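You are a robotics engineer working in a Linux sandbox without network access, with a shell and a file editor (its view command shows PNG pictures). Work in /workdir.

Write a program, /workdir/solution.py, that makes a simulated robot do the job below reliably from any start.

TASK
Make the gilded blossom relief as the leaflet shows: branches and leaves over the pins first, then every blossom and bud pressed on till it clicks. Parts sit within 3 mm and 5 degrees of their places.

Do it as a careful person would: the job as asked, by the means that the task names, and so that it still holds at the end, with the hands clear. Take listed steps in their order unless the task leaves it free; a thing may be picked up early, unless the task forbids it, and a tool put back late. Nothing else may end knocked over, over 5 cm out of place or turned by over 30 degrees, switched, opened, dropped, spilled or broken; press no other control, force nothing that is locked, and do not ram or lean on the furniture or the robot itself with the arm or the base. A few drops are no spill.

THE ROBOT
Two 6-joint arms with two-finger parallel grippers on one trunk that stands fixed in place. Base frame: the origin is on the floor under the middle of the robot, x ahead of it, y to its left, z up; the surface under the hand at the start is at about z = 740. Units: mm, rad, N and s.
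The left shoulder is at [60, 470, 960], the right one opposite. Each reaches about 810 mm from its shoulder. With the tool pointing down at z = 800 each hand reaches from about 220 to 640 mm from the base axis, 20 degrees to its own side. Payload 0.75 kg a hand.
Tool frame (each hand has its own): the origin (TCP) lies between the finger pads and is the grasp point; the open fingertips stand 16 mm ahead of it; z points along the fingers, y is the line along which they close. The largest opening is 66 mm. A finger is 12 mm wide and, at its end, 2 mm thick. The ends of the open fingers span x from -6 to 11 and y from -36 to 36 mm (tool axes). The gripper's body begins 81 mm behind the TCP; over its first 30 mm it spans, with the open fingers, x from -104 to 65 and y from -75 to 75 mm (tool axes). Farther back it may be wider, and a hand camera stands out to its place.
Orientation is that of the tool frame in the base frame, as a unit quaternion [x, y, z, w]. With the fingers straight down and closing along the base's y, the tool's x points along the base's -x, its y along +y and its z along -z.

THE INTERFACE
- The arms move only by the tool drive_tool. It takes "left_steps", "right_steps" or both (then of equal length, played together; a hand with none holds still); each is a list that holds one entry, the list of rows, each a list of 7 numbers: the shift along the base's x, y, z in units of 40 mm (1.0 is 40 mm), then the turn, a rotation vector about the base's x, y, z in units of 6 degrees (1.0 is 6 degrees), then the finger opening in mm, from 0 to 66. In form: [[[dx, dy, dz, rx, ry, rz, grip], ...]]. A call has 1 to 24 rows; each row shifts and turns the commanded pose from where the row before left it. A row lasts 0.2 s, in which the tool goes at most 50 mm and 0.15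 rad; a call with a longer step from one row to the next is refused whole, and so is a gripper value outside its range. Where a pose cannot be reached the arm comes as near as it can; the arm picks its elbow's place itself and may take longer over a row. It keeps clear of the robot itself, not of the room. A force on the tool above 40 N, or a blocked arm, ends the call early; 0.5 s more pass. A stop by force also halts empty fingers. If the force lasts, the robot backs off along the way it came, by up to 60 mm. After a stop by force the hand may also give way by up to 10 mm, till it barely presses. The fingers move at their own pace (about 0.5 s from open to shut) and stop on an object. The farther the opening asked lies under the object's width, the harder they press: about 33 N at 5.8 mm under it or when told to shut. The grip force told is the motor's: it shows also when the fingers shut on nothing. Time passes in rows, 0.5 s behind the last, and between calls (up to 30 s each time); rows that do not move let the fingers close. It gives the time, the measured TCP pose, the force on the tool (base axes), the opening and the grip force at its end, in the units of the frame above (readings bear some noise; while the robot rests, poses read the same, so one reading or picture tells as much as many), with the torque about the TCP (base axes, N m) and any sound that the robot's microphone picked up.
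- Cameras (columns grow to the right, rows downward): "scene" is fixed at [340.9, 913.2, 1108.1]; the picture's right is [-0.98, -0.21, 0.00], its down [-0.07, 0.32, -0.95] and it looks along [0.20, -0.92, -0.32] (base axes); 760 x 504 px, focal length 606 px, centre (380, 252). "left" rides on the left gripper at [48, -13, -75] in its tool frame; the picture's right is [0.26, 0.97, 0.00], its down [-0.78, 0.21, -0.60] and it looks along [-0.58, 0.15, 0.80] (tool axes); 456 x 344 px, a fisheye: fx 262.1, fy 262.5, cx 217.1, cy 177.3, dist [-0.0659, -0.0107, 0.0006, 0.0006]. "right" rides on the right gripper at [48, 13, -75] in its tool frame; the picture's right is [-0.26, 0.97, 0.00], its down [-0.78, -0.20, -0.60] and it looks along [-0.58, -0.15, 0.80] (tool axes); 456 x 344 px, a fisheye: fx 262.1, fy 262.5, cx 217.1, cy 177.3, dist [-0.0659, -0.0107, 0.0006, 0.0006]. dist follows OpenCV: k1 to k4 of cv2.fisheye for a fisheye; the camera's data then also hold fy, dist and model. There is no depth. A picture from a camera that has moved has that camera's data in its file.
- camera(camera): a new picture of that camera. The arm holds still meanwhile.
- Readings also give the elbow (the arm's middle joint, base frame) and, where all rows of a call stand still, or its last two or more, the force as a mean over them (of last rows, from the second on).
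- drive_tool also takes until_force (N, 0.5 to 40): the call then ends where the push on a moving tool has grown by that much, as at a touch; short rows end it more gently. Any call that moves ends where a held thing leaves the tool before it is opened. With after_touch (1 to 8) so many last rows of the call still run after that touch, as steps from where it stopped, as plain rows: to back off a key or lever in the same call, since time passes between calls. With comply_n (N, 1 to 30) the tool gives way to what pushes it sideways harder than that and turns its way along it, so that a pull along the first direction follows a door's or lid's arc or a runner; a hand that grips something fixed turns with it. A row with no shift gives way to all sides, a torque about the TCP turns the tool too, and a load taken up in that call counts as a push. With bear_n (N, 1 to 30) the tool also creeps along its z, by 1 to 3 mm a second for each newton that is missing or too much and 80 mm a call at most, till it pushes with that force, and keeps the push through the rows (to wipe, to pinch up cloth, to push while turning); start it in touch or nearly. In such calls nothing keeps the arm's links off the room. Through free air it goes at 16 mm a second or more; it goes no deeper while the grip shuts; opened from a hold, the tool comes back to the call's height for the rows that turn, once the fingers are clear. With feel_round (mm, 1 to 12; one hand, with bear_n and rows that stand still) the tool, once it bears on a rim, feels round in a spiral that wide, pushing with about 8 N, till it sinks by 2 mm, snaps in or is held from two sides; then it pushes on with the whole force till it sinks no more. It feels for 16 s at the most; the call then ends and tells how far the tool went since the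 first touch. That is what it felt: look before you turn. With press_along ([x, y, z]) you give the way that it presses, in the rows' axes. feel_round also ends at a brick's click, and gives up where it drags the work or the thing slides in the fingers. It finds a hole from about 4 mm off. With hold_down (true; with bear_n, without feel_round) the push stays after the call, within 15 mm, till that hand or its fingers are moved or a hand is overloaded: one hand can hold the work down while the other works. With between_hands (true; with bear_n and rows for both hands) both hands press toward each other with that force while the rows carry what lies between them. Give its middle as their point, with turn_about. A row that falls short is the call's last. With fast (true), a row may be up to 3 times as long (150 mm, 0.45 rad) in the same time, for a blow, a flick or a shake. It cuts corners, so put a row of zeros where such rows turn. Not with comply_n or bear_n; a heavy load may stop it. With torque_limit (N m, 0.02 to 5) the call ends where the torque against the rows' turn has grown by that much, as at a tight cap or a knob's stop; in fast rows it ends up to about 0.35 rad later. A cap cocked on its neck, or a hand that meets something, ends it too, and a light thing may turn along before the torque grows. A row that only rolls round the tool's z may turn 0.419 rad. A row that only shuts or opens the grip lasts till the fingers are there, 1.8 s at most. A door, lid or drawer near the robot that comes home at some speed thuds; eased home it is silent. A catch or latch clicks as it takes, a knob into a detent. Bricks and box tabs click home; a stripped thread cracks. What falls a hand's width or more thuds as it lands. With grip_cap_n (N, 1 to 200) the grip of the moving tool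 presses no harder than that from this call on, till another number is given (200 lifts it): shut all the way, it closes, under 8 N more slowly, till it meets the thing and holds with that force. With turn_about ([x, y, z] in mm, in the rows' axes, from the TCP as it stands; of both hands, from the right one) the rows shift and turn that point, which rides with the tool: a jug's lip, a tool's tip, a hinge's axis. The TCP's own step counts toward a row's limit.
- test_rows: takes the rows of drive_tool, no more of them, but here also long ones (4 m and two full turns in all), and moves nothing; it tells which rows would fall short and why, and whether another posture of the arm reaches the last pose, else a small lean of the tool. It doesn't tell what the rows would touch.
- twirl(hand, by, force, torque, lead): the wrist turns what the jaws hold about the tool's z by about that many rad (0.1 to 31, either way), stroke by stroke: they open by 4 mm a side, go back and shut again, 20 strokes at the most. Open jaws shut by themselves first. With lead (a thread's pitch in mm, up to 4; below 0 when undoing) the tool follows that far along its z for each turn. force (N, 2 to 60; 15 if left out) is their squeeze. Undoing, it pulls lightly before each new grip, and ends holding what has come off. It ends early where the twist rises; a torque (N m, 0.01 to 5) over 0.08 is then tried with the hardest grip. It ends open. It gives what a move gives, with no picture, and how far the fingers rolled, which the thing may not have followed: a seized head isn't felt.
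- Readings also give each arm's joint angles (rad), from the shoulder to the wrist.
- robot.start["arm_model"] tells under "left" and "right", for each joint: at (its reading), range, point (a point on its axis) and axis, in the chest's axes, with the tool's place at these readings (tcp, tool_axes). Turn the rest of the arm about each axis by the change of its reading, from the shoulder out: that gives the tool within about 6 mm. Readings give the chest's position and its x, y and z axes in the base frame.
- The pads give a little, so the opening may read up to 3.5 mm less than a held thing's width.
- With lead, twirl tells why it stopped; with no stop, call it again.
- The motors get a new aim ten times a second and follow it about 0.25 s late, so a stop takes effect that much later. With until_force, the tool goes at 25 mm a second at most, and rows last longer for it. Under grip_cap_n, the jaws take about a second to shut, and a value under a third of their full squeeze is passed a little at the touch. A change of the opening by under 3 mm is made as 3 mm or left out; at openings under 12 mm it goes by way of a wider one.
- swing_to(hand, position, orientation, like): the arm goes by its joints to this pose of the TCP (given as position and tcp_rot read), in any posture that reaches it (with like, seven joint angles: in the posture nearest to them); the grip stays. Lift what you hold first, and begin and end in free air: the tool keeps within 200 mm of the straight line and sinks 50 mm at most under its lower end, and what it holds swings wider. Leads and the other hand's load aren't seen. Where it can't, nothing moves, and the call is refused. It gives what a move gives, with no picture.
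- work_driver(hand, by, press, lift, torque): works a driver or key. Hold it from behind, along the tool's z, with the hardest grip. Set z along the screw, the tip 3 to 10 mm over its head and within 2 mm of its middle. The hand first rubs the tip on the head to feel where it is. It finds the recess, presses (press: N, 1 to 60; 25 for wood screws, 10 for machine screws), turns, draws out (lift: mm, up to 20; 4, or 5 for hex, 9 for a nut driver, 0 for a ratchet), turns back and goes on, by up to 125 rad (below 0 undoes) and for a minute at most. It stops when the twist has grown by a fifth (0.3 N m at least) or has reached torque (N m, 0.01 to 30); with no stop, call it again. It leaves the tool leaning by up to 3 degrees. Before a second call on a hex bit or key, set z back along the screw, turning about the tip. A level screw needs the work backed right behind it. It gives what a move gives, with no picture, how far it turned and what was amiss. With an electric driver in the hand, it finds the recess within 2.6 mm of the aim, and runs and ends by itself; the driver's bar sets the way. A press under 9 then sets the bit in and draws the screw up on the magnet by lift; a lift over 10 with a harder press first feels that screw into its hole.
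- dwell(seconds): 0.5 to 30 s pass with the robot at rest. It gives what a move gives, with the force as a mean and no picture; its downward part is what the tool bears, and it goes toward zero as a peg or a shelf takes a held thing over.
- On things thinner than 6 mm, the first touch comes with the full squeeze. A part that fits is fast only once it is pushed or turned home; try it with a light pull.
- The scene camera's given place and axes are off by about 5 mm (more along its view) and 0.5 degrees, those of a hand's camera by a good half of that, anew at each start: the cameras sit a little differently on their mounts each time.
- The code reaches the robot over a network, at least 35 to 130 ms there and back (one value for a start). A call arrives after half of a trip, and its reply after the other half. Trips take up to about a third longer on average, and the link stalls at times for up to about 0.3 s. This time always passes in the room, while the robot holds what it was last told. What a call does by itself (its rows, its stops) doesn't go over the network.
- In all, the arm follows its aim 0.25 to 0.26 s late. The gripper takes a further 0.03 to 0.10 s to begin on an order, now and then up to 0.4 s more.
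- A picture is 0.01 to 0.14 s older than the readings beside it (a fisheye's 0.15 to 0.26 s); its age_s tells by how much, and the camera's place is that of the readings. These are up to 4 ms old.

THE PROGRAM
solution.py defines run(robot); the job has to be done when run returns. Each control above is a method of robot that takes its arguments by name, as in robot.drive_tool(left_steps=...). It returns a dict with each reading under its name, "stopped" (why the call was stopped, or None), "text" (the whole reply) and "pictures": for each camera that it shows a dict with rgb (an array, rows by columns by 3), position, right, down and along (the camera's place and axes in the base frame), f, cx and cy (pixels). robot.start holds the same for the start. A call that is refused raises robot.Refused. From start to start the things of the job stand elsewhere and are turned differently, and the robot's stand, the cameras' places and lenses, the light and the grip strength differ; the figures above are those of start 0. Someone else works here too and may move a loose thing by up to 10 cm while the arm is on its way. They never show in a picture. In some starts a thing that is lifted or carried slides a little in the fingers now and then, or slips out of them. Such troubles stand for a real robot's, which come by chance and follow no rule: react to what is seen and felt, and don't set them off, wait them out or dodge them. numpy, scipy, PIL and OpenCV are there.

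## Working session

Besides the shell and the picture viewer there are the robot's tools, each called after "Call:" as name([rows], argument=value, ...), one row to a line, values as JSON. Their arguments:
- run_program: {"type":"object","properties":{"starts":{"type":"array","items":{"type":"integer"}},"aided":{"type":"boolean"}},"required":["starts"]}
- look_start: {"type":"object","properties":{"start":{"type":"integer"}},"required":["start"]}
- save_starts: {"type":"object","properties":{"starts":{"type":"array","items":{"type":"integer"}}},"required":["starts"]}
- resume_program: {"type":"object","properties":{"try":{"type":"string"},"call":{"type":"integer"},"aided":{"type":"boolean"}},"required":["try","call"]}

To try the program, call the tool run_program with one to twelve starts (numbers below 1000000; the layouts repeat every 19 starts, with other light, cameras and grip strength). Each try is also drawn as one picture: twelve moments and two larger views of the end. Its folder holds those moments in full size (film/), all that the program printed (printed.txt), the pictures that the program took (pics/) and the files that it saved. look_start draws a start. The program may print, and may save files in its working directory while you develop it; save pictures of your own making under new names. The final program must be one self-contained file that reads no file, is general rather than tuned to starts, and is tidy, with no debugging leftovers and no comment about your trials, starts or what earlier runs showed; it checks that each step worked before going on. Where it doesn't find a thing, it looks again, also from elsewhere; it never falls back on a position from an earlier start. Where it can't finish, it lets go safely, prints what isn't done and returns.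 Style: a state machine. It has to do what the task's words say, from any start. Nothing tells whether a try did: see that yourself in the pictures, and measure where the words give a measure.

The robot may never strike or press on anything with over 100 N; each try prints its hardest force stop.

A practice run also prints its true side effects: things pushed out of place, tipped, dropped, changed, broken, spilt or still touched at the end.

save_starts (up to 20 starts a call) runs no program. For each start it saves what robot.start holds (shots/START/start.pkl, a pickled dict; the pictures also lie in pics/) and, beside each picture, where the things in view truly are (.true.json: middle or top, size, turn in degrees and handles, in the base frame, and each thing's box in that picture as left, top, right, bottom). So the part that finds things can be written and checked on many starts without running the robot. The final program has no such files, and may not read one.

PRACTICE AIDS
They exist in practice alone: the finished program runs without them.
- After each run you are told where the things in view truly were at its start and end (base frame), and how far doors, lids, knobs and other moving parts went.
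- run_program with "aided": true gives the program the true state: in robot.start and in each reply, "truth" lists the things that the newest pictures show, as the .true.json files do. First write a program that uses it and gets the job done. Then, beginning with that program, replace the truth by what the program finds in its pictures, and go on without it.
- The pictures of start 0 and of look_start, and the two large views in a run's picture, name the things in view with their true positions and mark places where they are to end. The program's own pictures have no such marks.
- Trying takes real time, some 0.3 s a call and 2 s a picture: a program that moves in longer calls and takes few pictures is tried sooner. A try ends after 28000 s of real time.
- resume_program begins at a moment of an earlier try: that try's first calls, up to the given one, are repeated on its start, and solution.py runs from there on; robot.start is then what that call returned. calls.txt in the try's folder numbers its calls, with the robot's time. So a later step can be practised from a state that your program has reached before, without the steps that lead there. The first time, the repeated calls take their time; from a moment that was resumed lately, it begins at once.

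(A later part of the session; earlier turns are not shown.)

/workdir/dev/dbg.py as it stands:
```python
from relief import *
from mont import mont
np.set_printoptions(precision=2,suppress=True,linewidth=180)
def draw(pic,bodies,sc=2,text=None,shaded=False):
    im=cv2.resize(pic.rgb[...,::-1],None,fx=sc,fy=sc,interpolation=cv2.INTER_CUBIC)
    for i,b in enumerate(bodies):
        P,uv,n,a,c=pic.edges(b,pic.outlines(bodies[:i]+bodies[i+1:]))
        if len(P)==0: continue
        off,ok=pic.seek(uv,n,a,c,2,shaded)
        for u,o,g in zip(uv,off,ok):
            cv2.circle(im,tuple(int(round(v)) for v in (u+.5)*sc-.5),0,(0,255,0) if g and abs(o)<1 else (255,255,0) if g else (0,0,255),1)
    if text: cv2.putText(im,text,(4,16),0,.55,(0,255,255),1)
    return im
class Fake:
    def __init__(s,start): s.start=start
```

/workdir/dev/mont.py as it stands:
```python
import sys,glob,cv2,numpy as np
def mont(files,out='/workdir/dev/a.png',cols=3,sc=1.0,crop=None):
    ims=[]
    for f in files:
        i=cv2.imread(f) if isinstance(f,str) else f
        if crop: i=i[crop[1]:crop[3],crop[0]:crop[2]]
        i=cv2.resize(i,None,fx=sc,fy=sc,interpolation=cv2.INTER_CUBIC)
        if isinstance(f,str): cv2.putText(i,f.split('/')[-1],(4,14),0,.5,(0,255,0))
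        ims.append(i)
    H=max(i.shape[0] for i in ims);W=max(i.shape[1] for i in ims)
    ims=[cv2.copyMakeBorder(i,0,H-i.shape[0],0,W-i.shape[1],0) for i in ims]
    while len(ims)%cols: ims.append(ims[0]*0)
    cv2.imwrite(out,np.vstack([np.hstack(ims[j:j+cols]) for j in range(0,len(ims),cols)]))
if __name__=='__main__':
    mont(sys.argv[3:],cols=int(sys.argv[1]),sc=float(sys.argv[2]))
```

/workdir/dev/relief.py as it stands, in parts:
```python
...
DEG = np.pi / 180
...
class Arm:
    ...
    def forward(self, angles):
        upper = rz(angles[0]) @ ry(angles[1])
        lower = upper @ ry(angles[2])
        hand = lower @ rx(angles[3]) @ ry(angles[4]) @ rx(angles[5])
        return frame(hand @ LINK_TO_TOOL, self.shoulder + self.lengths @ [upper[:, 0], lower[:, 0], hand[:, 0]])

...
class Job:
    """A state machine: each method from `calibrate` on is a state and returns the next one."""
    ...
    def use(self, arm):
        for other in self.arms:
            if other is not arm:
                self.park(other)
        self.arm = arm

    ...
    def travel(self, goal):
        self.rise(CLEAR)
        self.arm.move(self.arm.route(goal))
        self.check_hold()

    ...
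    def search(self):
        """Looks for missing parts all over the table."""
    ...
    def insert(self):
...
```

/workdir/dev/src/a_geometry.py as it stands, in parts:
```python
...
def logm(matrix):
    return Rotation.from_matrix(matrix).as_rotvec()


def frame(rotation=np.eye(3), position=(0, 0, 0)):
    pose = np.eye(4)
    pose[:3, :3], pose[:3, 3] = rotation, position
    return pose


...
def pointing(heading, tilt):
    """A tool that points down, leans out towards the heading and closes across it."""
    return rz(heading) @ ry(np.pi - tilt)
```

```bash
cd /workdir/runs/017_start7; wc trace.txt; head -190 trace.txt | cut -c1-260
```

```text
  655  5461 31070 trace.txt
CALIBRATE #0 t0 sb0
  v1 panel True 0.97 284 [497.5 42.8 740.0 -91.3] [0.0 0.0 -91.3 -22.5 42.8 -0.0] [0.0 -0.1 -0.1 -0.3 -0.4 -0.1]
  v2 panel True 0.98 332 [496.7 47.8 740.0 -90.5] [-0.0 0.0 0.8 -4.9 -1.0 -0.2] [-0.0 -0.3 0.1 0.2 -0.4 -1.1]
  v3 panel True 0.99 381 [497.9 50.0 739.7 -89.1] [0.0 -0.0 1.4 -2.3 1.3 -0.1] [0.0 -0.2 0.1 0.6 -0.5 -2.4]
  v4 panel True 0.98 377 [498.2 50.0 740.2 -88.4] [-0.0 0.0 0.7 -0.3 0.2 0.5] [0.0 -0.3 0.0 0.6 -0.3 -3.1]
  v5 panel True 0.87 142 [498.6 49.0 740.0 -88.5] [-0.1 0.1 -0.1 0.5 0.0 -1.0] [0.0 0.1 -0.5 0.5 -0.3 -2.9]
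  v5 parts fo th lo be missing ['le', 'bu', 'pi', 'wh'] 4
  v6 panel True 0.97 112 [498.6 49.2 740.0 -88.5] [0.0 0.0 -0.0 -0.3 0.4 -0.1] [0.0 0.1 -0.4 0.5 -0.3 -2.9]
  v6 parts lo be le missing ['le', 'bu', 'pi', 'wh'] 5
  v7 panel False 0.75 12 [498.6 49.2 740.0 -88.5]  [0.0 0.1 -0.4 0.5 -0.3 -2.9]
  v7 parts be le missing ['le', 'bu', 'pi', 'wh'] 6
  v8 panel True 0.94 321 [498.4 49.1 740.2 -88.6] [-0.0 0.0 -0.0 -0.2 -0.6 0.1] [0.0 0.1 -0.4 0.5 -0.3 -2.9]
  v8 parts lo be th pi pi missing ['le', 'bu', 'pi', 'wh'] 8
  v9 panel True 0.98 306 [497.1 47.7 740.3 -88.8] [-0.0 0.0 -0.2 1.4 -1.3 0.1] [0.5 0.4 0.1 -1.3 -0.9 0.5]
  v10 panel True 0.99 399 [496.1 46.7 740.6 -88.9] [-0.0 -0.0 -0.1 1.0 -1.2 0.3] [0.6 0.3 0.1 -1.4 -0.6 0.7]
  v11 panel True 0.99 379 [496.9 47.6 740.6 -88.8] [-0.0 -0.0 0.1 -0.8 0.6 -0.2] [0.5 0.2 0.1 -1.7 -0.8 0.7]
  v12 panel True 0.98 377 [497.6 48.1 740.5 -88.7] [0.0 -0.0 0.1 -0.6 0.4 0.2] [0.5 0.3 -0.4 -1.6 -0.5 0.6]
  v13 panel False 0.83 19 [497.6 48.1 740.5 -88.7]  [0.5 0.3 -0.4 -1.6 -0.5 0.6]
  v13 parts bu bu wh wh pi pi pi wh bu pi th missing ['le', 'pi', 'wh'] 16
  v14 panel True 0.90 82 [497.1 47.7 740.8 -88.8] [0.0 -0.1 -0.1 1.4 -0.3 -0.3] [0.5 0.2 -0.2 -1.6 -0.5 0.7]
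  v14 parts wh wh pi wh pi bu bu pi missing ['le'] 19
  v15 panel False 0.00 0 [497.1 47.7 740.8 -88.8]  [0.5 0.2 -0.2 -1.6 -0.5 0.7]
  v15 parts bu wh pi bu wh missing ['le'] 19
  v16 panel True 0.82 289 [497.0 47.6 740.6 -88.8] [0.1 0.1 0.0 -0.2 0.6 0.3] [0.5 0.1 -0.1 -1.6 -0.5 0.7]
  v16 parts bu wh pi wh pi pi missing ['le'] 19
SEARCH #51 t83 sb0
  v17 parts le le le missing [] 20
PLAN_PULL #55 t93 sb0
PICK #55 t93 sb0 right pink blossom [513 -143 741] tilt 10 -> [460 -275]
  v18 refit True 0.93 124 [-0.1 -0.1 -0.5 0.0 1.3 0.7]
  v19 refit True 0.86 152 [0.0 0.1 -0.0 -1.3 0.6 -0.2]
    shut 27.4
SET_DOWN #65 t108 sb0
  v20 held 0.75 128 w27.4 [-0.5 -0.8 0.0 -0.2 0.1 0.6] sd [0.41 0.48 0.26 0.35 0.21 0.35]
  v21 refit True 0.89 123 [-0.1 -0.2 0.3 3.5 -1.4 1.1]
PLAN_PULL #78 t121 sb0
PICK #78 t121 sb0 right white blossom [411 -206 740] tilt 0 -> [510 -475]
  v22 refit True 0.97 145 [-0.0 -0.1 -0.3 -0.0 0.9 0.3]
  v23 refit True 0.93 189 [-0.1 -0.1 0.1 -0.7 0.2 0.2]
    shut 32.1
SET_DOWN #88 t131 sb0
  v24 held 0.93 184 w32.1 [0.1 0.4 0.2 -0.1 0.3 0.2] sd [0.34 0.44 0.16 0.20 0.13 0.27]
  v25 refit True 0.97 154 [0.0 0.0 -0.2 2.9 -0.7 -0.3]
PLAN_PULL #101 t144 sb0
PICK #101 t144 sb0 right pink blossom [386 -144 741] tilt 0 -> [510 -550]
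  v26 refit True 0.90 119 [0.1 -0.1 -0.2 -0.6 -0.2 1.1]
  v27 refit True 0.85 154 [-0.0 -0.0 0.4 -0.9 -0.3 0.7]
    shut 27.4
SET_DOWN #113 t158 sb0
  v28 held 0.84 146 w27.4 [1.5 0.9 0.1 0.2 0.4 -0.9] sd [0.56 0.47 0.21 0.23 0.21 0.33]
  v29 refit True 0.92 124 [0.1 -0.1 0.1 2.0 1.5 0.7]
PLAN_PULL #126 t172 sb0
SLIDE #126 t172 sb0 left [ 25. -55.] [-96 -54 0] from [497.5 47.8 740.7 -88.6] expect [401.2 -5.1] -87 tilt 18
  v30 panel True 0.99 388 [496.9 48.0 740.7 -88.8] [-0.0 0.0 -0.2 -0.2 -0.9 0.2] 
    shut 6.8
    [2 2 -7]w7 [2 2 -7]w7 [8 -4 -7]w7 [10 -5 -5]w7 [10 -5 -8]w7 [6 -3 -6]w7 [9 -9 -5]w7 [7 -6 -8]w7 [4 -1 -9]w7
  v31 panel True 0.99 386 [396.4 -7.0 740.7 -87.9] [0.0 -0.0 -0.6 0.4 -0.6 0.4] 
PLAN_PULL #151 t204 sb0
SLIDE #151 t204 sb0 left [-20.  60.] [-36 -27 0] from [396.4 -7.0 740.7 -87.9] expect [359.5 -30.4] -92 tilt 25
  v32 panel True 0.98 256 [396.8 -7.3 740.7 -87.9] [0.0 0.0 -0.0 0.2 0.5 -0.0] 
    shut 6.9
    [8 -3 -3]w7 [6 0 -5]w7 [0 5 -3]w7 [5 -1 3]w7
  v33 panel True 0.98 262 [357.2 -33.0 740.7 -91.0] [0.0 -0.1 0.8 1.4 0.6 0.5] 
PLAN_PULL #170 t223 sb0
CHOOSE #170 t223 sb0
PICK #170 t223 sb0 right thick branch [409 -176 741] tilt 0 -> thick branch at (-75, -52)
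  v34 refit False 0.01 3 [0.0 0.0 0.0 0.0 0.0 0.0]
  v35 parts bu wh wh pi bu pi pi missing ['th'] 19
PLAN_PULL #177 t236 sb1
CHOOSE #177 t236 sb1
PICK #177 t236 sb1 left long branch [598 337 740] tilt 25 -> long branch at (48, 29)
  v36 refit True 0.94 364 [-0.1 0.1 -0.3 2.8 2.0 0.1]
  v37 refit True 0.84 258 [0.2 -0.3 0.3 -0.1 -0.3 -0.9]
    shut 10.2
CARRY #187 t252 sb1
ALIGN #190 t260 sb1
  v38 held 0.93 260 w10.2 [0.5 0.1 -0.1 0.3 -0.2 0.5] sd [0.29 0.31 0.08 0.07 0.07 0.11]
  v39 held 0.88 249 w10.2 [-0.1 -0.0 -0.0 0.0 -0.1 0.0] sd [0.30 0.33 0.08 0.07 0.07 0.11]
INSERT #195 t263 sb1
    [0.1 0.6 43.2] [-0.3 0.0 39.2] [-0.6 -0.0 35.9]F1 [-0.9 0.6 34.3]F1 [0.3 0.5 29.8]F2 [0.3 0.2 27.0]F3 [0.4 0.1 24.7]F2 [1.4 0.2 23.1]F4 [1.2 0.1 21.7]F4 [0.9 0.1 20.2]F2
CHECK #208 t277 sb1
  v40 check long branch at (48, 29) True 0.96 414 [0.0 -0.6 0.3 0.9 0.8 -0.3]
CHOOSE #211 t280 sb0
PICK #211 t280 sb0 left forked branch [385 486 740] tilt 0 -> forked branch at (-82, 25)
  v41 refit True 0.94 419 [-0.2 -0.0 -0.3 1.3 2.1 0.1]
  v42 refit True 0.84 295 [-0.1 -0.0 -0.0 0.1 0.4 -0.1]
    shut 10.0
CARRY #221 t292 sb0
ALIGN #223 t298 sb0
  v43 held 0.91 232 w10.0 [0.4 -0.8 -0.3 -0.4 0.2 0.1] sd [0.20 0.53 0.06 0.08 0.10 0.19]
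  v44 held 0.93 238 w10.0 [-0.3 0.3 0.0 -0.0 -0.1 0.0] sd [0.20 0.51 0.06 0.08 0.10 0.19]
INSERT #229 t302 sb0
    [1.2 -0.3 43.2] [0.7 -0.3 40.3] [-0.6 -0.3 37.8] [-0.7 0.1 37.4] [-0.7 0.5 38.0] [-0.4 -0.1 35.9]F0 [-0.3 -0.1 33.1]F2 [-0.0 0.0 32.0]F2 [1.3 -0.4 29.7]F2 [1.4 -0.4 29.4]F10 [1.5 -0.3 29.3]F12
ALIGN #242 t316 sb1
  v45 held 0.92 235 w10.0 [-0.7 0.2 0.1 -0.1 -0.0 -0.3] sd [0.19 0.52 0.05 0.08 0.10 0.19]
INSERT #244 t316 sb1
    [1.4 -0.7 45.0] [-0.4 0.3 42.2] [-0.2 0.2 38.0] [-0.1 -0.5 35.7]F0 [-0.2 -0.7 32.5]F0 [0.2 0.7 31.1]F3 [0.3 0.1 29.0]F3 [-0.3 0.2 26.7]F2 [-0.9 0.2 23.6]F1 [-0.5 0.2 20.5]F4
CHECK #257 t330 sb1
  v46 check forked branch at (-82, 25) True 0.96 457 [-0.3 -0.3 -0.0 -0.6 -0.3 0.4]
CHOOSE #260 t333 sb0
PICK #260 t333 sb0 left bent branch [518 335 740] tilt 18 -> bent branch at (58, -52)
  v47 refit True 0.97 352 [-0.1 -0.1 -0.3 0.3 1.4 -0.3]
  v48 refit True 0.87 361 [-0.2 -0.2 0.0 0.2 -0.1 -0.3]
    shut 9.8
CARRY #271 t348 sb0
ALIGN #273 t354 sb0
  v49 held 0.91 303 w9.8 [-0.3 0.2 -0.6 -0.1 1.3 0.5] sd [0.23 0.08 0.04 0.04 0.04 0.08]
  v49 panel True 0.96 490 [357.4 -33.0 740.6 -91.2] [-0.1 0.1 -0.2 -2.4 -0.1 -0.4] 
  v50 held 0.84 276 w9.8 [-0.1 -0.1 -0.0 -0.0 -0.0 0.1] sd [0.26 0.09 0.05 0.04 0.05 0.08]
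INSERT #278 t357 sb0
    [0.7 -0.7 42.6] [-1.5 0.3 38.4] [-0.6 0.4 37.4] [0.3 0.2 39.0] [0.1 0.4 35.7]F2 [0.9 0.1 33.9]F3 [-0.1 -0.4 31.8]F1 [0.1 -0.1 29.3]F2 [0.2 -0.3 26.1]F3 [0.1 -0.1 24.3]F2 [0.1 -0.0 21.5]F2 [0.1 -0.0 21.4]F2 [1.0 -0.1 21.1]F4
CHECK #294 t374 sb0
  v51 check bent branch at (58, -52) True 0.95 398 [-0.4 -1.0 0.1 1.4 0.6 0.1]
CHOOSE #297 t376 sb0
SEARCH #300 t380 sb1
  v53 panel False 0.00 0 [356.2 -33.2 741.1 -91.1]  
  v53 parts  missing ['th'] 16
  v54 panel False 0.00 0 [356.2 -33.2 741.1 -91.1]  
  v54 parts  missing ['th'] 16
  v55 panel False 0.00 0 [356.2 -33.2 741.1 -91.1]  
  v55 parts th missing [] 17
PLAN_PULL #309 t393 sb1
CHOOSE #309 t393 sb1
PICK #309 t393 sb1 left thick branch [442 291 741] tilt 0 -> thick branch at (-75, -52)
  v56 refit True 0.89 290 [-0.0 0.1 -0.1 -0.4 1.9 -0.2]
  v57 refit True 0.80 321 [0.1 -0.0 0.0 0.3 -0.3 -0.8]
    shut 13.0
CARRY #321 t406 sb1
ALIGN #323 t411 sb1
  v58 held 0.94 321 w13.0 [-0.9 -1.2 -0.1 -0.1 0.9 -0.0] sd [0.37 0.25 0.03 0.09 0.06 0.13]
  v59 held 0.89 313 w13.0 [-1.1 -0.7 -0.1 0.1 -0.1 -0.0] sd [0.41 0.28 0.03 0.09 0.07 0.13]
INSERT #329 t415 sb1
    [-0.1 -0.4 38.6] [0.2 0.3 35.6]F2 [1.8 0.2 33.8]F2 [-0.4 0.2 31.3]F2 [-0.6 0.1 28.3]F4 [0.5 -0.3 25.2]F2 [1.0 -0.2 23.4]F2 [0.8 0.1 20.5]F3
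CHECK #341 t428 sb1
  v60 check thick branch at (-75, -52) True 0.94 336 [0.1 -0.4 -0.5 0.2 0.1 -0.8]
CHOOSE #344 t430 sb0
INSPECT #344 t430 sb0
CHOOSE #350 t436 sb0
PICK #350 t436 sb0 left leaf rosette [698 390 740] tilt 25 -> leaf rosette at (-20, 60)
  v63 refit True 0.95 180 [0.1 0.0 -0.1 -0.9 -2.6 -0.6]
  v64 refit True 0.86 192 [-0.1 -0.0 -0.2 0.7 0.5 0.9]
    shut 34.5
CARRY #362 t451 sb0
ALIGN #364 t457 sb0
  v65 held 0.83 159 w34.4 [-0.5 -0.2 -0.7 -0.1 2.3 1.9] sd [0.30 0.23 0.19 0.21 0.28 0.25]
  v66 held 0.78 159 w34.4 [0.4 0.1 -0.1 -0.3 0.4 0.3] sd [0.29 0.23 0.19 0.21 0.27 0.25]
INSERT #371 t462 sb0
    [1.2 -0.0 43.6] [-0.1 0.1 38.9] [-1.1 0.0 35.2]F1 [-0.3 -0.3 32.4]F1 [0.4 -0.3 30.4]F3 [2.1 -0.1 30.1]F11 [2.1 -0.1 30.2]F9
ALIGN #380 t472 sb1
  v67 held 0.76 152 w33.3 [1.1 0.6 -8.2 -0.2 0.8 -0.6] sd [0.27 0.23 0.20 0.19 0.24 0.22]
CARRY #382 t473 sb2
ALIGN #384 t477 sb2
  v68 held 0.76 155 w33.3 [0.4 -0.3 -0.0 -0.1 0.2 0.2] sd [0.28 0.24 0.19 0.23 0.22 0.22]
  v69 held 0.71 135 w33.3 [-0.1 0.1 -0.0 0.2 -0.2 -0.1] sd [0.33 0.26 0.20 0.19 0.18 0.29]
INSERT #389 t480 sb2
    [1.0 0.1 42.7] [-0.4 0.1 39.7] [-1.4 0.1 36.2]F2 [-1.3 0.0 32.7]F2 [-0.3 0.2 29.9]F5 [0.1 0.1 29.6]F10 [1.3 -0.8 28.4]F12
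   #398 drive_tool None ['the left tool went since the first touch: [-1.4, 3.2, -3.0]']
    felt [-1.9 -0.0 21.4] False
    [-1.8 -0.1 21.6]F6 [-1.7 -0.1 21.6]F11 [-0.2 0.3 21.6]F13
CHECK #404 t514 sb2
  v70 check leaf rosette at (-20, 60) True 0.88 176 [-0.0 -0.1 0.5 -0.7 0.5 0.3]
CHOOSE #407 t516 sb0
PICK #407 t516 sb0 left leaf rosette [665 250 741] tilt 25 -> leaf rosette at (-40, -87)
  v71 refit True 0.93 177 [0.1 0.1 -0.8 -0.4 -2.0 -0.7]
  v72 refit True 0.85 191 [-0.0 -0.1 0.0 0.5 0.2 0.1]
    shut 33.4
CARRY #418 t528 sb0
ALIGN #420 t533 sb0
  v73 held 0.75 162 w33.4 [-0.7 0.3 -9.2 -2.6 2.9 2.0] sd [0.28 0.23 0.21 0.21 0.28 0.14]
CARRY #422 t534 sb1
ALIGN #423 t537 sb1
  v74 held 0.78 169 w33.4 [-0.1 0.2 0.1 0.1 -0.1 -0.2] sd [0.27 0.23 0.18 0.20 0.18 0.20]
  v75 held 0.76 166 w33.4 [-0.1 -0.0 -0.3 -0.1 0.1 0.1] sd [0.27 0.23 0.18 0.19 0.18 0.20]
INSERT #429 t541 sb1
    [0.1 0.0 42.4] [0.4 -0.9 38.9] [-0.6 -1.1 38.2] [-0.8 0.4 38.7] [-0.0 0.3 38.9] [0.2 -0.4 35.7]F2 [2.3 0.4 33.4]F2 [-0.2 -0.0 31.5]F1 [-0.1 -0.2 30.1]F12 [-0.6 0.6 25.9]F2 [-0.0 0.2 22.6]F2 [0.7 0.4 21.2]F6
CHECK #444 t558 sb1
  v76 check leaf rosette at (-40, -87) True 0.89 181 [-0.1 -0.1 0.0 0.9 0.3 0.4]
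CHOOSE #447 t559 sb0
PICK #447 t559 sb0 left leaf rosette [680 99 740] tilt 44 -> [285 200]
  v77 refit True 0.87 148 [-0.1 -0.1 -0.5 0.1 -1.1 0.3]
  v78 refit True 0.90 173 [-0.1 0.0 0.3 0.0 0.2 0.3]
    shut 33.3
SET_DOWN #458 t574 sb0
  v79 held 0.71 105 w33.3 [-1.0 -0.6 8.7 0.3 -1.2 0.7] sd [0.27 0.27 0.34 0.49 0.22 0.18]
  v80 refit True 0.75 143 [0.1 0.2 0.3 1.1 -0.7 -0.4]
PLAN_PULL #473 t595 sb0
CHOOSE #473 t595 sb0
PICK #473 t595 sb0 left leaf rosette [284 200 740] tilt 25 -> leaf rosette at (85, 0)
  v81 refit True 0.85 161 [0.0 0.1 0.4 0.4 -0.2 -0.3]
  v82 refit True 0.83 186 [-0.1 0.1 0.0 0.1 0.6 -0.7]
```

```bash
cd /workdir/runs/017_start7; sed -n 191,250p trace.txt | cut -c1-260; echo ...; tail -30 trace.txt | cut -c1-200
```

```text
    shut 34.5
CARRY #484 t607 sb0
ALIGN #487 t615 sb0
  v83 held 0.81 157 w34.4 [-0.1 -0.3 -0.6 -2.8 0.4 1.7] sd [0.23 0.29 0.19 0.35 0.06 0.25]
  v84 held 0.73 144 w34.4 [0.6 0.1 0.1 -0.3 0.1 0.2] sd [0.28 0.31 0.20 0.38 0.07 0.28]
INSERT #494 t620 sb0
    [0.9 -0.6 45.3] [-0.4 -0.3 40.7] [-0.4 0.5 37.9] [1.1 0.5 42.2] [-0.0 0.5 38.9] [0.1 -1.5 37.2]F1 [-1.5 -1.3 30.8]F-1 [-1.5 -0.3 25.0]F1 [-0.6 -0.1 23.6]F8 [-0.1 -0.4 23.1]F12 [0.9 -0.3 23.0]F13
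CHECK #509 t636 sb0
  v85 check leaf rosette at (85, 0) False 0.87 186 [-0.1 -0.2 -6.7 0.2 0.4 1.4]
  v86 check leaf rosette at (85, 0) False 0.88 133 [-0.1 0.5 -6.3 0.9 1.2 -0.3]
REOPEN #515 t642 sb1
  v87 parts  missing ['le'] 13
PLAN_PULL #518 t645 sb1
CHOOSE #518 t645 sb1
SEARCH #521 t648 sb2
  v89 panel False 0.00 0 [356.6 -33.4 740.4 -90.9]  
  v89 parts  missing ['le'] 13
  v90 panel False 0.00 0 [356.6 -33.4 740.4 -90.9]  
  v90 parts  missing ['le'] 13
  v91 panel False 0.00 0 [356.6 -33.4 740.4 -90.9]  
  v91 parts  missing ['le'] 13
  v92 parts  missing ['le'] 13
  v93 panel False 0.00 0 [357.8 -33.8 740.4 -90.8]  
  v93 parts  missing ['le'] 13
  v94 panel True 0.85 194 [357.6 -33.0 740.1 -90.7] [-0.1 0.2 0.0 -2.0 -1.0 -1.8] 
  v94 parts  missing ['le'] 13
  v95 panel False 0.00 0 [357.6 -33.0 740.1 -90.7]  
  v95 parts  missing ['le'] 13
  v96 panel False 0.00 0 [357.6 -33.0 740.1 -90.7]  
  v96 parts  missing ['le'] 13
  v97 parts  missing ['le'] 13
  v98 panel False 0.00 0 [358.1 -32.0 740.2 -90.7]  
  v98 parts  missing ['le'] 13
  v99 panel False 0.00 0 [358.1 -32.0 740.2 -90.7]  
  v99 parts  missing ['le'] 13
  v100 panel True 0.93 891 [357.1 -33.9 740.1 -90.8] [0.1 0.0 -0.2 1.9 -0.8 -0.4] 
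  v100 parts  missing ['le'] 13
  v101 panel False 0.25 8 [357.1 -33.9 740.1 -90.8]  
  v101 parts  missing ['le'] 13
  v102 panel False 0.00 0 [357.1 -33.9 740.1 -90.8]  
  v102 parts  missing ['le'] 13
  v103 panel False 0.67 10 [357.1 -33.9 740.1 -90.8]  
  v103 parts  missing ['le'] 13
  v104 parts  missing ['le'] 13
  v105 parts  missing ['le'] 13
  v106 parts  missing ['le'] 13
  v107 panel False 0.00 0 [357.8 -33.2 740.0 -90.9]  
  v107 parts  missing ['le'] 13
  v108 panel True 0.74 64 [357.7 -34.9 739.9 -90.8] [-0.0 -0.1 0.1 2.4 -0.4 -0.7] 
  v108 parts  missing ['le'] 13
  v109 parts  missing ['le'] 13
  v110 parts  missing ['le'] 13
  v111 panel False 0.53 10 [357.3 -33.4 739.9 -90.8]  
  v111 parts  missing ['le'] 13
  v112 parts  missing ['le'] 13
PLAN_PULL #594 t743 sb2
CHOOSE #594 t743 sb2
SEARCH #597 t746 sb3
  v114 panel False 0.00 0 [357.1 -33.2 739.8 -91.0]  
  v114 parts  missing ['le'] 13
...
  v334 parts  missing ['le'] 13
  v335 parts  missing ['le'] 13
  v336 panel False 0.52 11 [356.8 -32.6 739.7 -90.9]  
  v336 parts  missing ['le'] 13
  v337 parts  missing ['le'] 13
PLAN_PULL #1287 t1670 sb11
CHOOSE #1287 t1670 sb11
PUT_BACK #1287 t1670 sb11
PLAN_PUSH #1287 t1670 sb0
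SLIDE #1287 t1670 sb0 right [  60.  -109.1] [75 29 0] from [356.2 -33.0 739.6 -91.1] expect [427.6 1.7] -88 tilt 0
  v338 panel True 0.88 899 [357.6 -33.7 739.6 -90.9] [-0.2 -0.1 0.1 1.3 0.6 -1.6] 
   #1291 drive_tool None ["right hand out of reach, approached as far as the arm can: row 2 (row 2: the arm would meet the robot's body; short by 4.0 mm and 0.0 rad)"]
    settle failed [-0.9 -1.2 -5.1] True [0.4 0.1 2.0]
PLAN_PUSH #1291 t1675 sb1
SLIDE #1291 t1675 sb1 right [  60.  -109.1] [74 30 0] from [357.6 -33.7 739.6 -90.9] expect [428.9 1.4] -88 tilt 0
  v339 panel True 0.87 881 [358.0 -32.8 739.6 -90.9] [-0.1 0.1 -0.0 -1.5 0.0 0.5] 
   #1296 drive_tool None ["right hand out of reach, approached as far as the arm can: row 2 (row 2: the arm would meet the robot's body; short by 6.0 mm and 0.0 rad)"]
    settle failed [-2.1 -0.9 -8.2] True [1.1 1.3 2.6]
PLAN_PUSH #1296 t1679 sb2
SLIDE #1296 t1679 sb2 right [  60.  -109.1] [74 29 0] from [358.0 -32.8 739.6 -90.9] expect [429.3 2.2] -88 tilt 0
  v340 panel True 0.88 893 [358.3 -32.8 739.7 -90.9] [-0.2 0.2 -0.2 -0.6 -0.3 0.3] 
   #1301 drive_tool None ["right hand out of reach, approached as far as the arm can: row 2 (row 2: the arm would meet the robot's body; short by 11.0 mm and 0.0 rad)"]
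    settle failed [-0.9 -3.2 -12.7] True [0.2 0.5 2.5]
PLAN_PUSH #1301 t1683 sb3
SLIDE #1301 t1683 sb3 right [  60.  -109.1] [74 29 0] from [358.3 -32.8 739.7 -90.9] expect [429.5 2.2] -88 tilt 0
  v341 panel True 0.88 874 [358.3 -32.9 739.7 -91.0] [-0.1 0.1 -0.1 -0.3 -0.4 0.3] 
   #1306 drive_tool None ["right hand out of reach, approached as far as the arm can: row 2 (row 2: the arm would meet the robot's body; short by 7.0 mm and 0.0 rad)"]
    settle failed [0.3 -2.6 -10.0] True [0.2 1.9 2.7]
PLAN_PUSH #1306 t1688 sb4
FINISH #1306 t1688 sb4
```

```bash
cd /workdir/runs/017_start7; python3 - <<'E'
import sys; sys.path.insert(0,'/workdir/dev')
from mont import *
import cv2
a=[cv2.resize(cv2.imread('v%03d.jpg'%k),None,fx=.66,fy=.66) for k in (13,34,338)]
b=[cv2.resize(cv2.imread('v%03d.jpg'%k)[150:452,230:630],None,fx=1.5,fy=1.5) for k in (64,66,67,75,79,84)]
mont(a+b,cols=3)
E
```

```text
(no output)
```

View /workdir/dev/a.png

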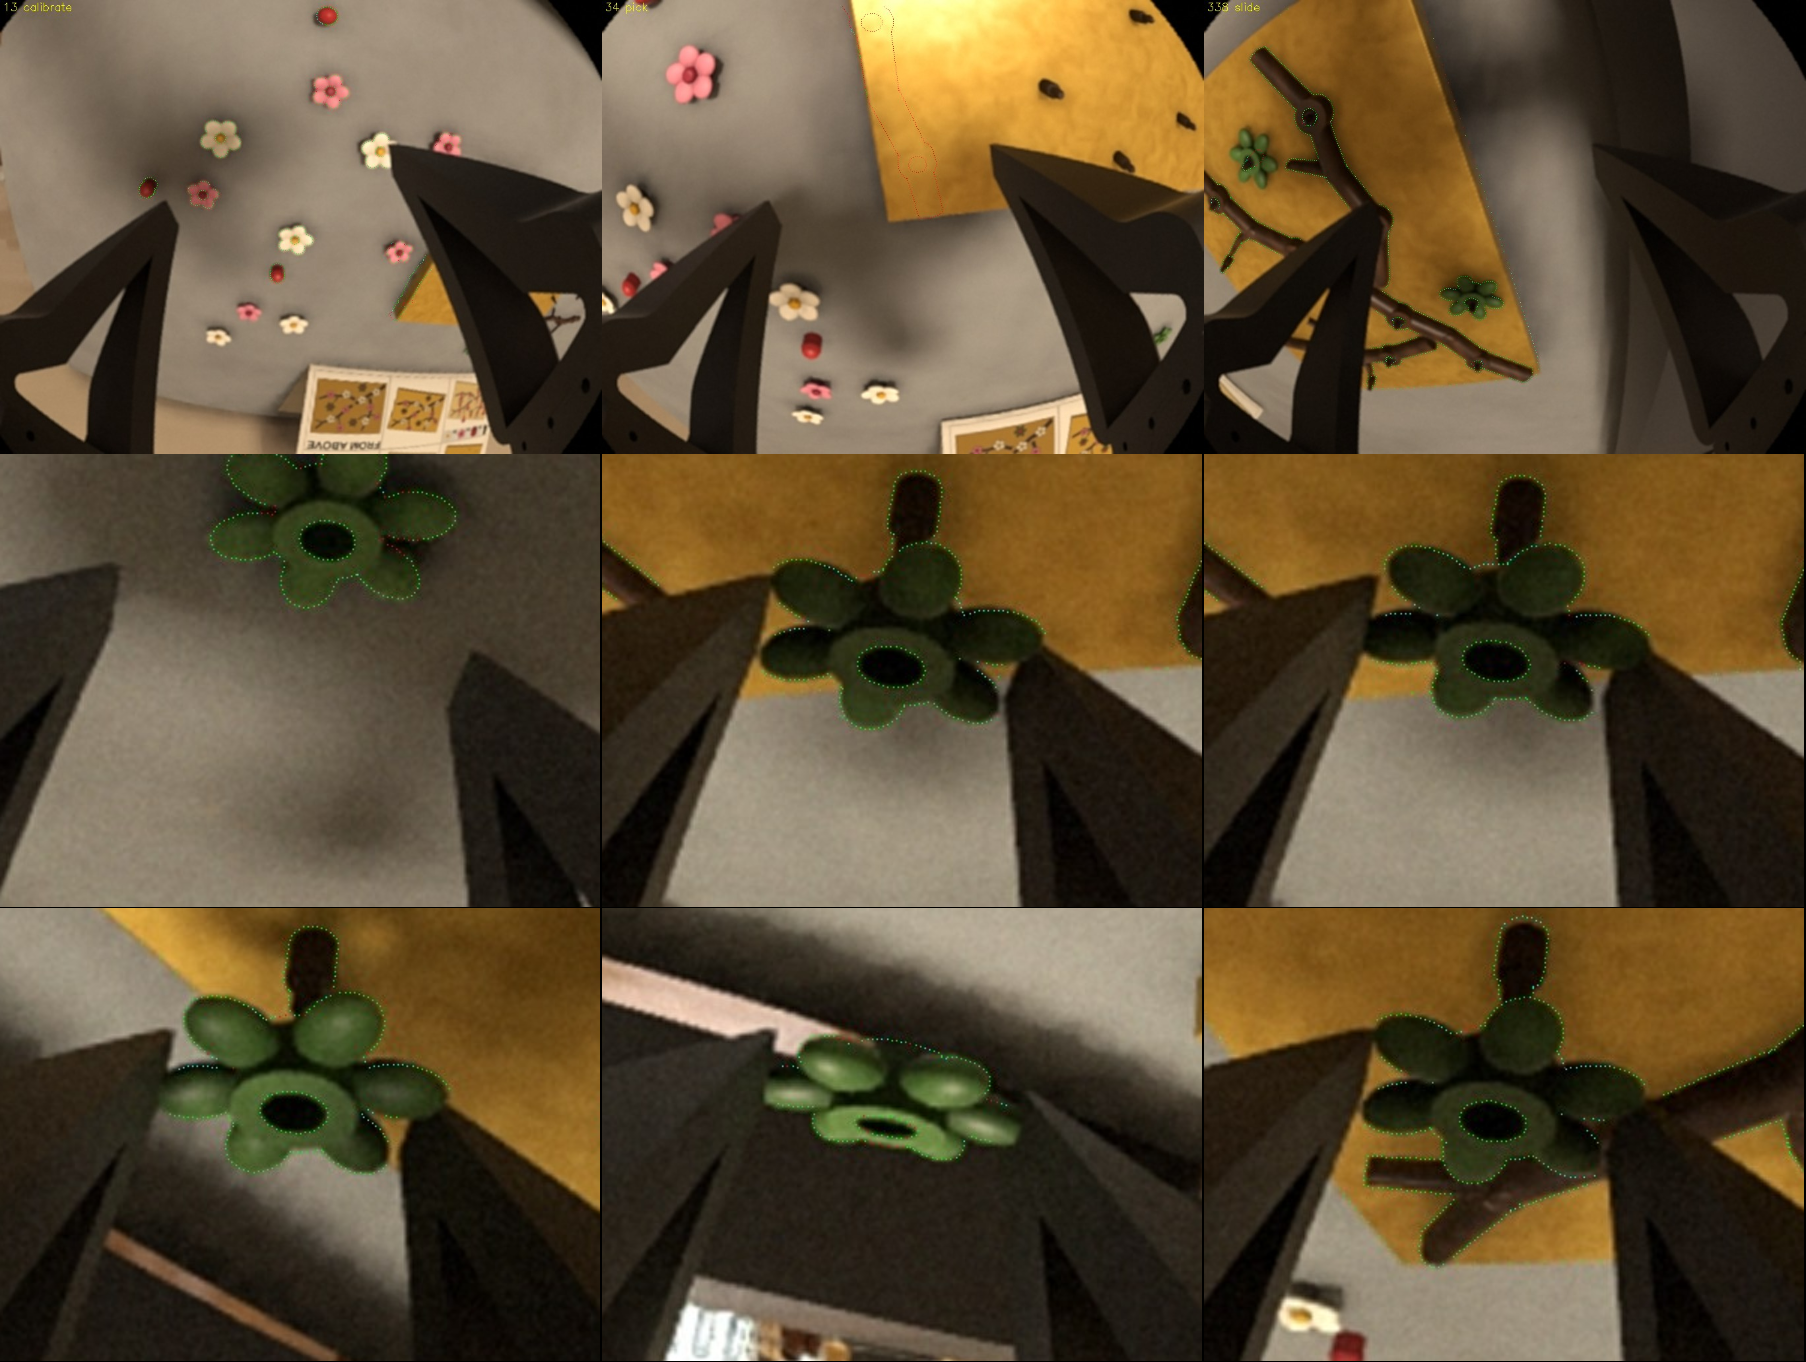

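```bash
cd /workdir/dev; cp ../solution.py sol_trace.py; cat > ../solution.py <<'E'
import sys; sys.path.insert(0,'/workdir/dev')
from dbg import *
import re,pickle
def run(robot):
    j=Job(robot); j.use(j.arms[1]); a=j.arm; out=[]
    j.travel(frame(pointing(1.,0),(300,-90,900)))
    here=a.forward(a.aim)
    for w,hd,t,x in product((0,40,66),(0,45,70,90,120),(0,20),(200,215,230,245,260,280)):
        T=frame(pointing(hd*DEG,t*DEG),(x,-90,870)); r=logm(T[:3,:3]@here[:3,:3].T)
        rows=[[*((T-here)[:3,3]/40),*(r/6/DEG),w]]+[[0,0,-5/40,0,0,0,w]]*23
        txt=robot.test_rows(right_steps=[[[float(v) for v in row] for row in rows]])['text']
        m=re.search(r"row (\d+)[^;]*body",txt); z=None if not m else 870-5*(int(m.group(1))-1)
        out.append((w,hd,t,x,z,txt))
    print(out[0][-1][:600]); pickle.dump(out,open('body.pkl','wb'))
    for k in range(0,len(out),6): print(out[k][:3],[o[4] for o in out[k:k+6]])
E
```

```text
(no output)
```

Call:
run_program(starts=[7], aided=true)

```text
start 7: the program ran to its end; ended at 30 s after 182 calls; force stops 0; side effects: none; picture: runs/018_start7/film.png
truly, at the start (base frame, mm): gilded panel middle [495.0, 49.0, 758.0], turned -89.0 degrees; thick branch middle [436.0, 299.0, 744.0], turned -121.0 degrees; long branch middle [595.0, 317.0, 744.0], turned -124.0 degrees; forked branch middle [385.0, 481.0, 744.0], turned -89.0 degrees; bent branch middle [524.0, 327.0, 744.0], turned -112.0 degrees; leaf rosette middle [677.0, 100.0, 744.0], turned -59.0 degrees; leaf rosette middle [662.0, 250.0, 744.0], turned -88.0 degrees; leaf rosette middle [695.0, 389.0, 744.0], turned -69.0 degrees; white blossom middle [409.0, -205.0, 747.0], turned -92.0 degrees; white blossom middle [519.0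, -253.0, 747.0], turned -42.0 degrees; white blossom middle [703.0, -312.0, 747.0], turned -50.0 degrees; white blossom middle [430.0, -340.0, 747.0], turned 8.0 degrees; white blossom middle [650.0, -221.0, 747.0], turned 48.0 degrees; pink blossom middle [369.0, -262.0, 747.0], turned 100.0 degrees; pink blossom middle [488.0, -348.0, 747.0], turned 107.0 degrees; pink blossom middle [510.0, -141.0, 747.0], turned 132.0 degrees
truly, at the end (base frame, mm): gilded panel middle [495.0, 49.0, 758.0], turned -89.0 degrees; thick branch middle [436.0, 299.0, 744.0], turned -121.0 degrees; long branch middle [595.0, 317.0, 744.0], turned -124.0 degrees; forked branch middle [385.0, 481.0, 744.0], turned -89.0 degrees; bent branch middle [524.0, 327.0, 744.0], turned -112.0 degrees; leaf rosette middle [677.0, 100.0, 744.0], turned -59.0 degrees; leaf rosette middle [662.0, 250.0, 744.0], turned -88.0 degrees; leaf rosette middle [695.0, 389.0, 744.0], turned -69.0 degrees; white blossom middle [409.0, -205.0, 747.0], turned -92.0 degrees; white blossom middle [519.0, -253.0, 747.0], turned -42.0 degrees; white blossom middle [703.0, -312.0, 747.0], turned -50.0 degrees; white blossom middle [430.0, -340.0, 747.0], turned 8.0 degrees; white blossom middle [650.0, -221.0, 747.0], turned 48.0 degrees; pink blossom middle [369.0, -262.0, 747.0], turned 100.0 degrees; pink blossom middle [488.0, -348.0, 747.0], turned 107.0 degrees; pink blossom middle [510.0, -141.0, 747.0], turned 132.0 degrees
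right hand would fall short: row 17, 18, 19, 20, 21, 22, 23, 24 (row 17: the arm would meet the robot's body; short by 4.0 mm and 0.0 rad; no clear posture reaches the last pose from here; it does with the tool turned by [0.0, 0.262, 0.0] rad about the base axes)
(0, 0, 0) [790, 760, 760, None, None, None]
(0, 0, 20) [815, 795, 785, 785, 775, None]
(0, 45, 0) [850, 830, 795, None, None, None]
(0, 45, 20) [850, 830, 810, 800, 755, None]
(0, 70, 0) [850, 840, 805, 755, None, None]
(0, 70, 20) [850, 840, 820, 795, 765, None]
(0, 90, 0) [850, 835, 805, 755, None, None]
(0, 90, 20) [850, 840, 810, 765, None, None]
(0, 120, 0) [850, 830, 805, 755, None, None]
(0, 120, 20) [850, 830, 790, None, None, None]
(40, 0, 0) [790, 760, 760, None, None, None]
(40, 0, 20) [815, 795, 785, 785, 775, None]
(40, 45, 0) [850, 830, 795, None, None, None]
(40, 45, 20) [850, 830, 810, 800, 755, None]
(40, 70, 0) [850, 840, 805, 755, None, None]
(40, 70, 20) [850, 840, 820, 795, 765, None]
(40, 90, 0) [850, 835, 805, 755, None, None]
(40, 90, 20) [850, 840, 810, 765, None, None]
(40, 120, 0) [850, 830, 805, 755, None, None]
(40, 120, 20) [850, 830, 790, None, None, None]
(66, 0, 0) [790, 760, 760, None, None, None]
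(66, 0, 20) [815, 795, 785, 785, 775, None]
(66, 45, 0) [850, 830, 795, None, None, None]
(66, 45, 20) [850, 830, 810, 800, 755, None]
(66, 70, 0) [850, 840, 805, 755, None, None]
(66, 70, 20) [850, 840, 820, 795, 765, None]
(66, 90, 0) [850, 835, 805, 755, None, None]
(66, 90, 20) [850, 840, 810, 765, None, None]
(66, 120, 0) [850, 830, 805, 755, None, None]
(66, 120, 20) [850, 830, 790, None, None, None]
```

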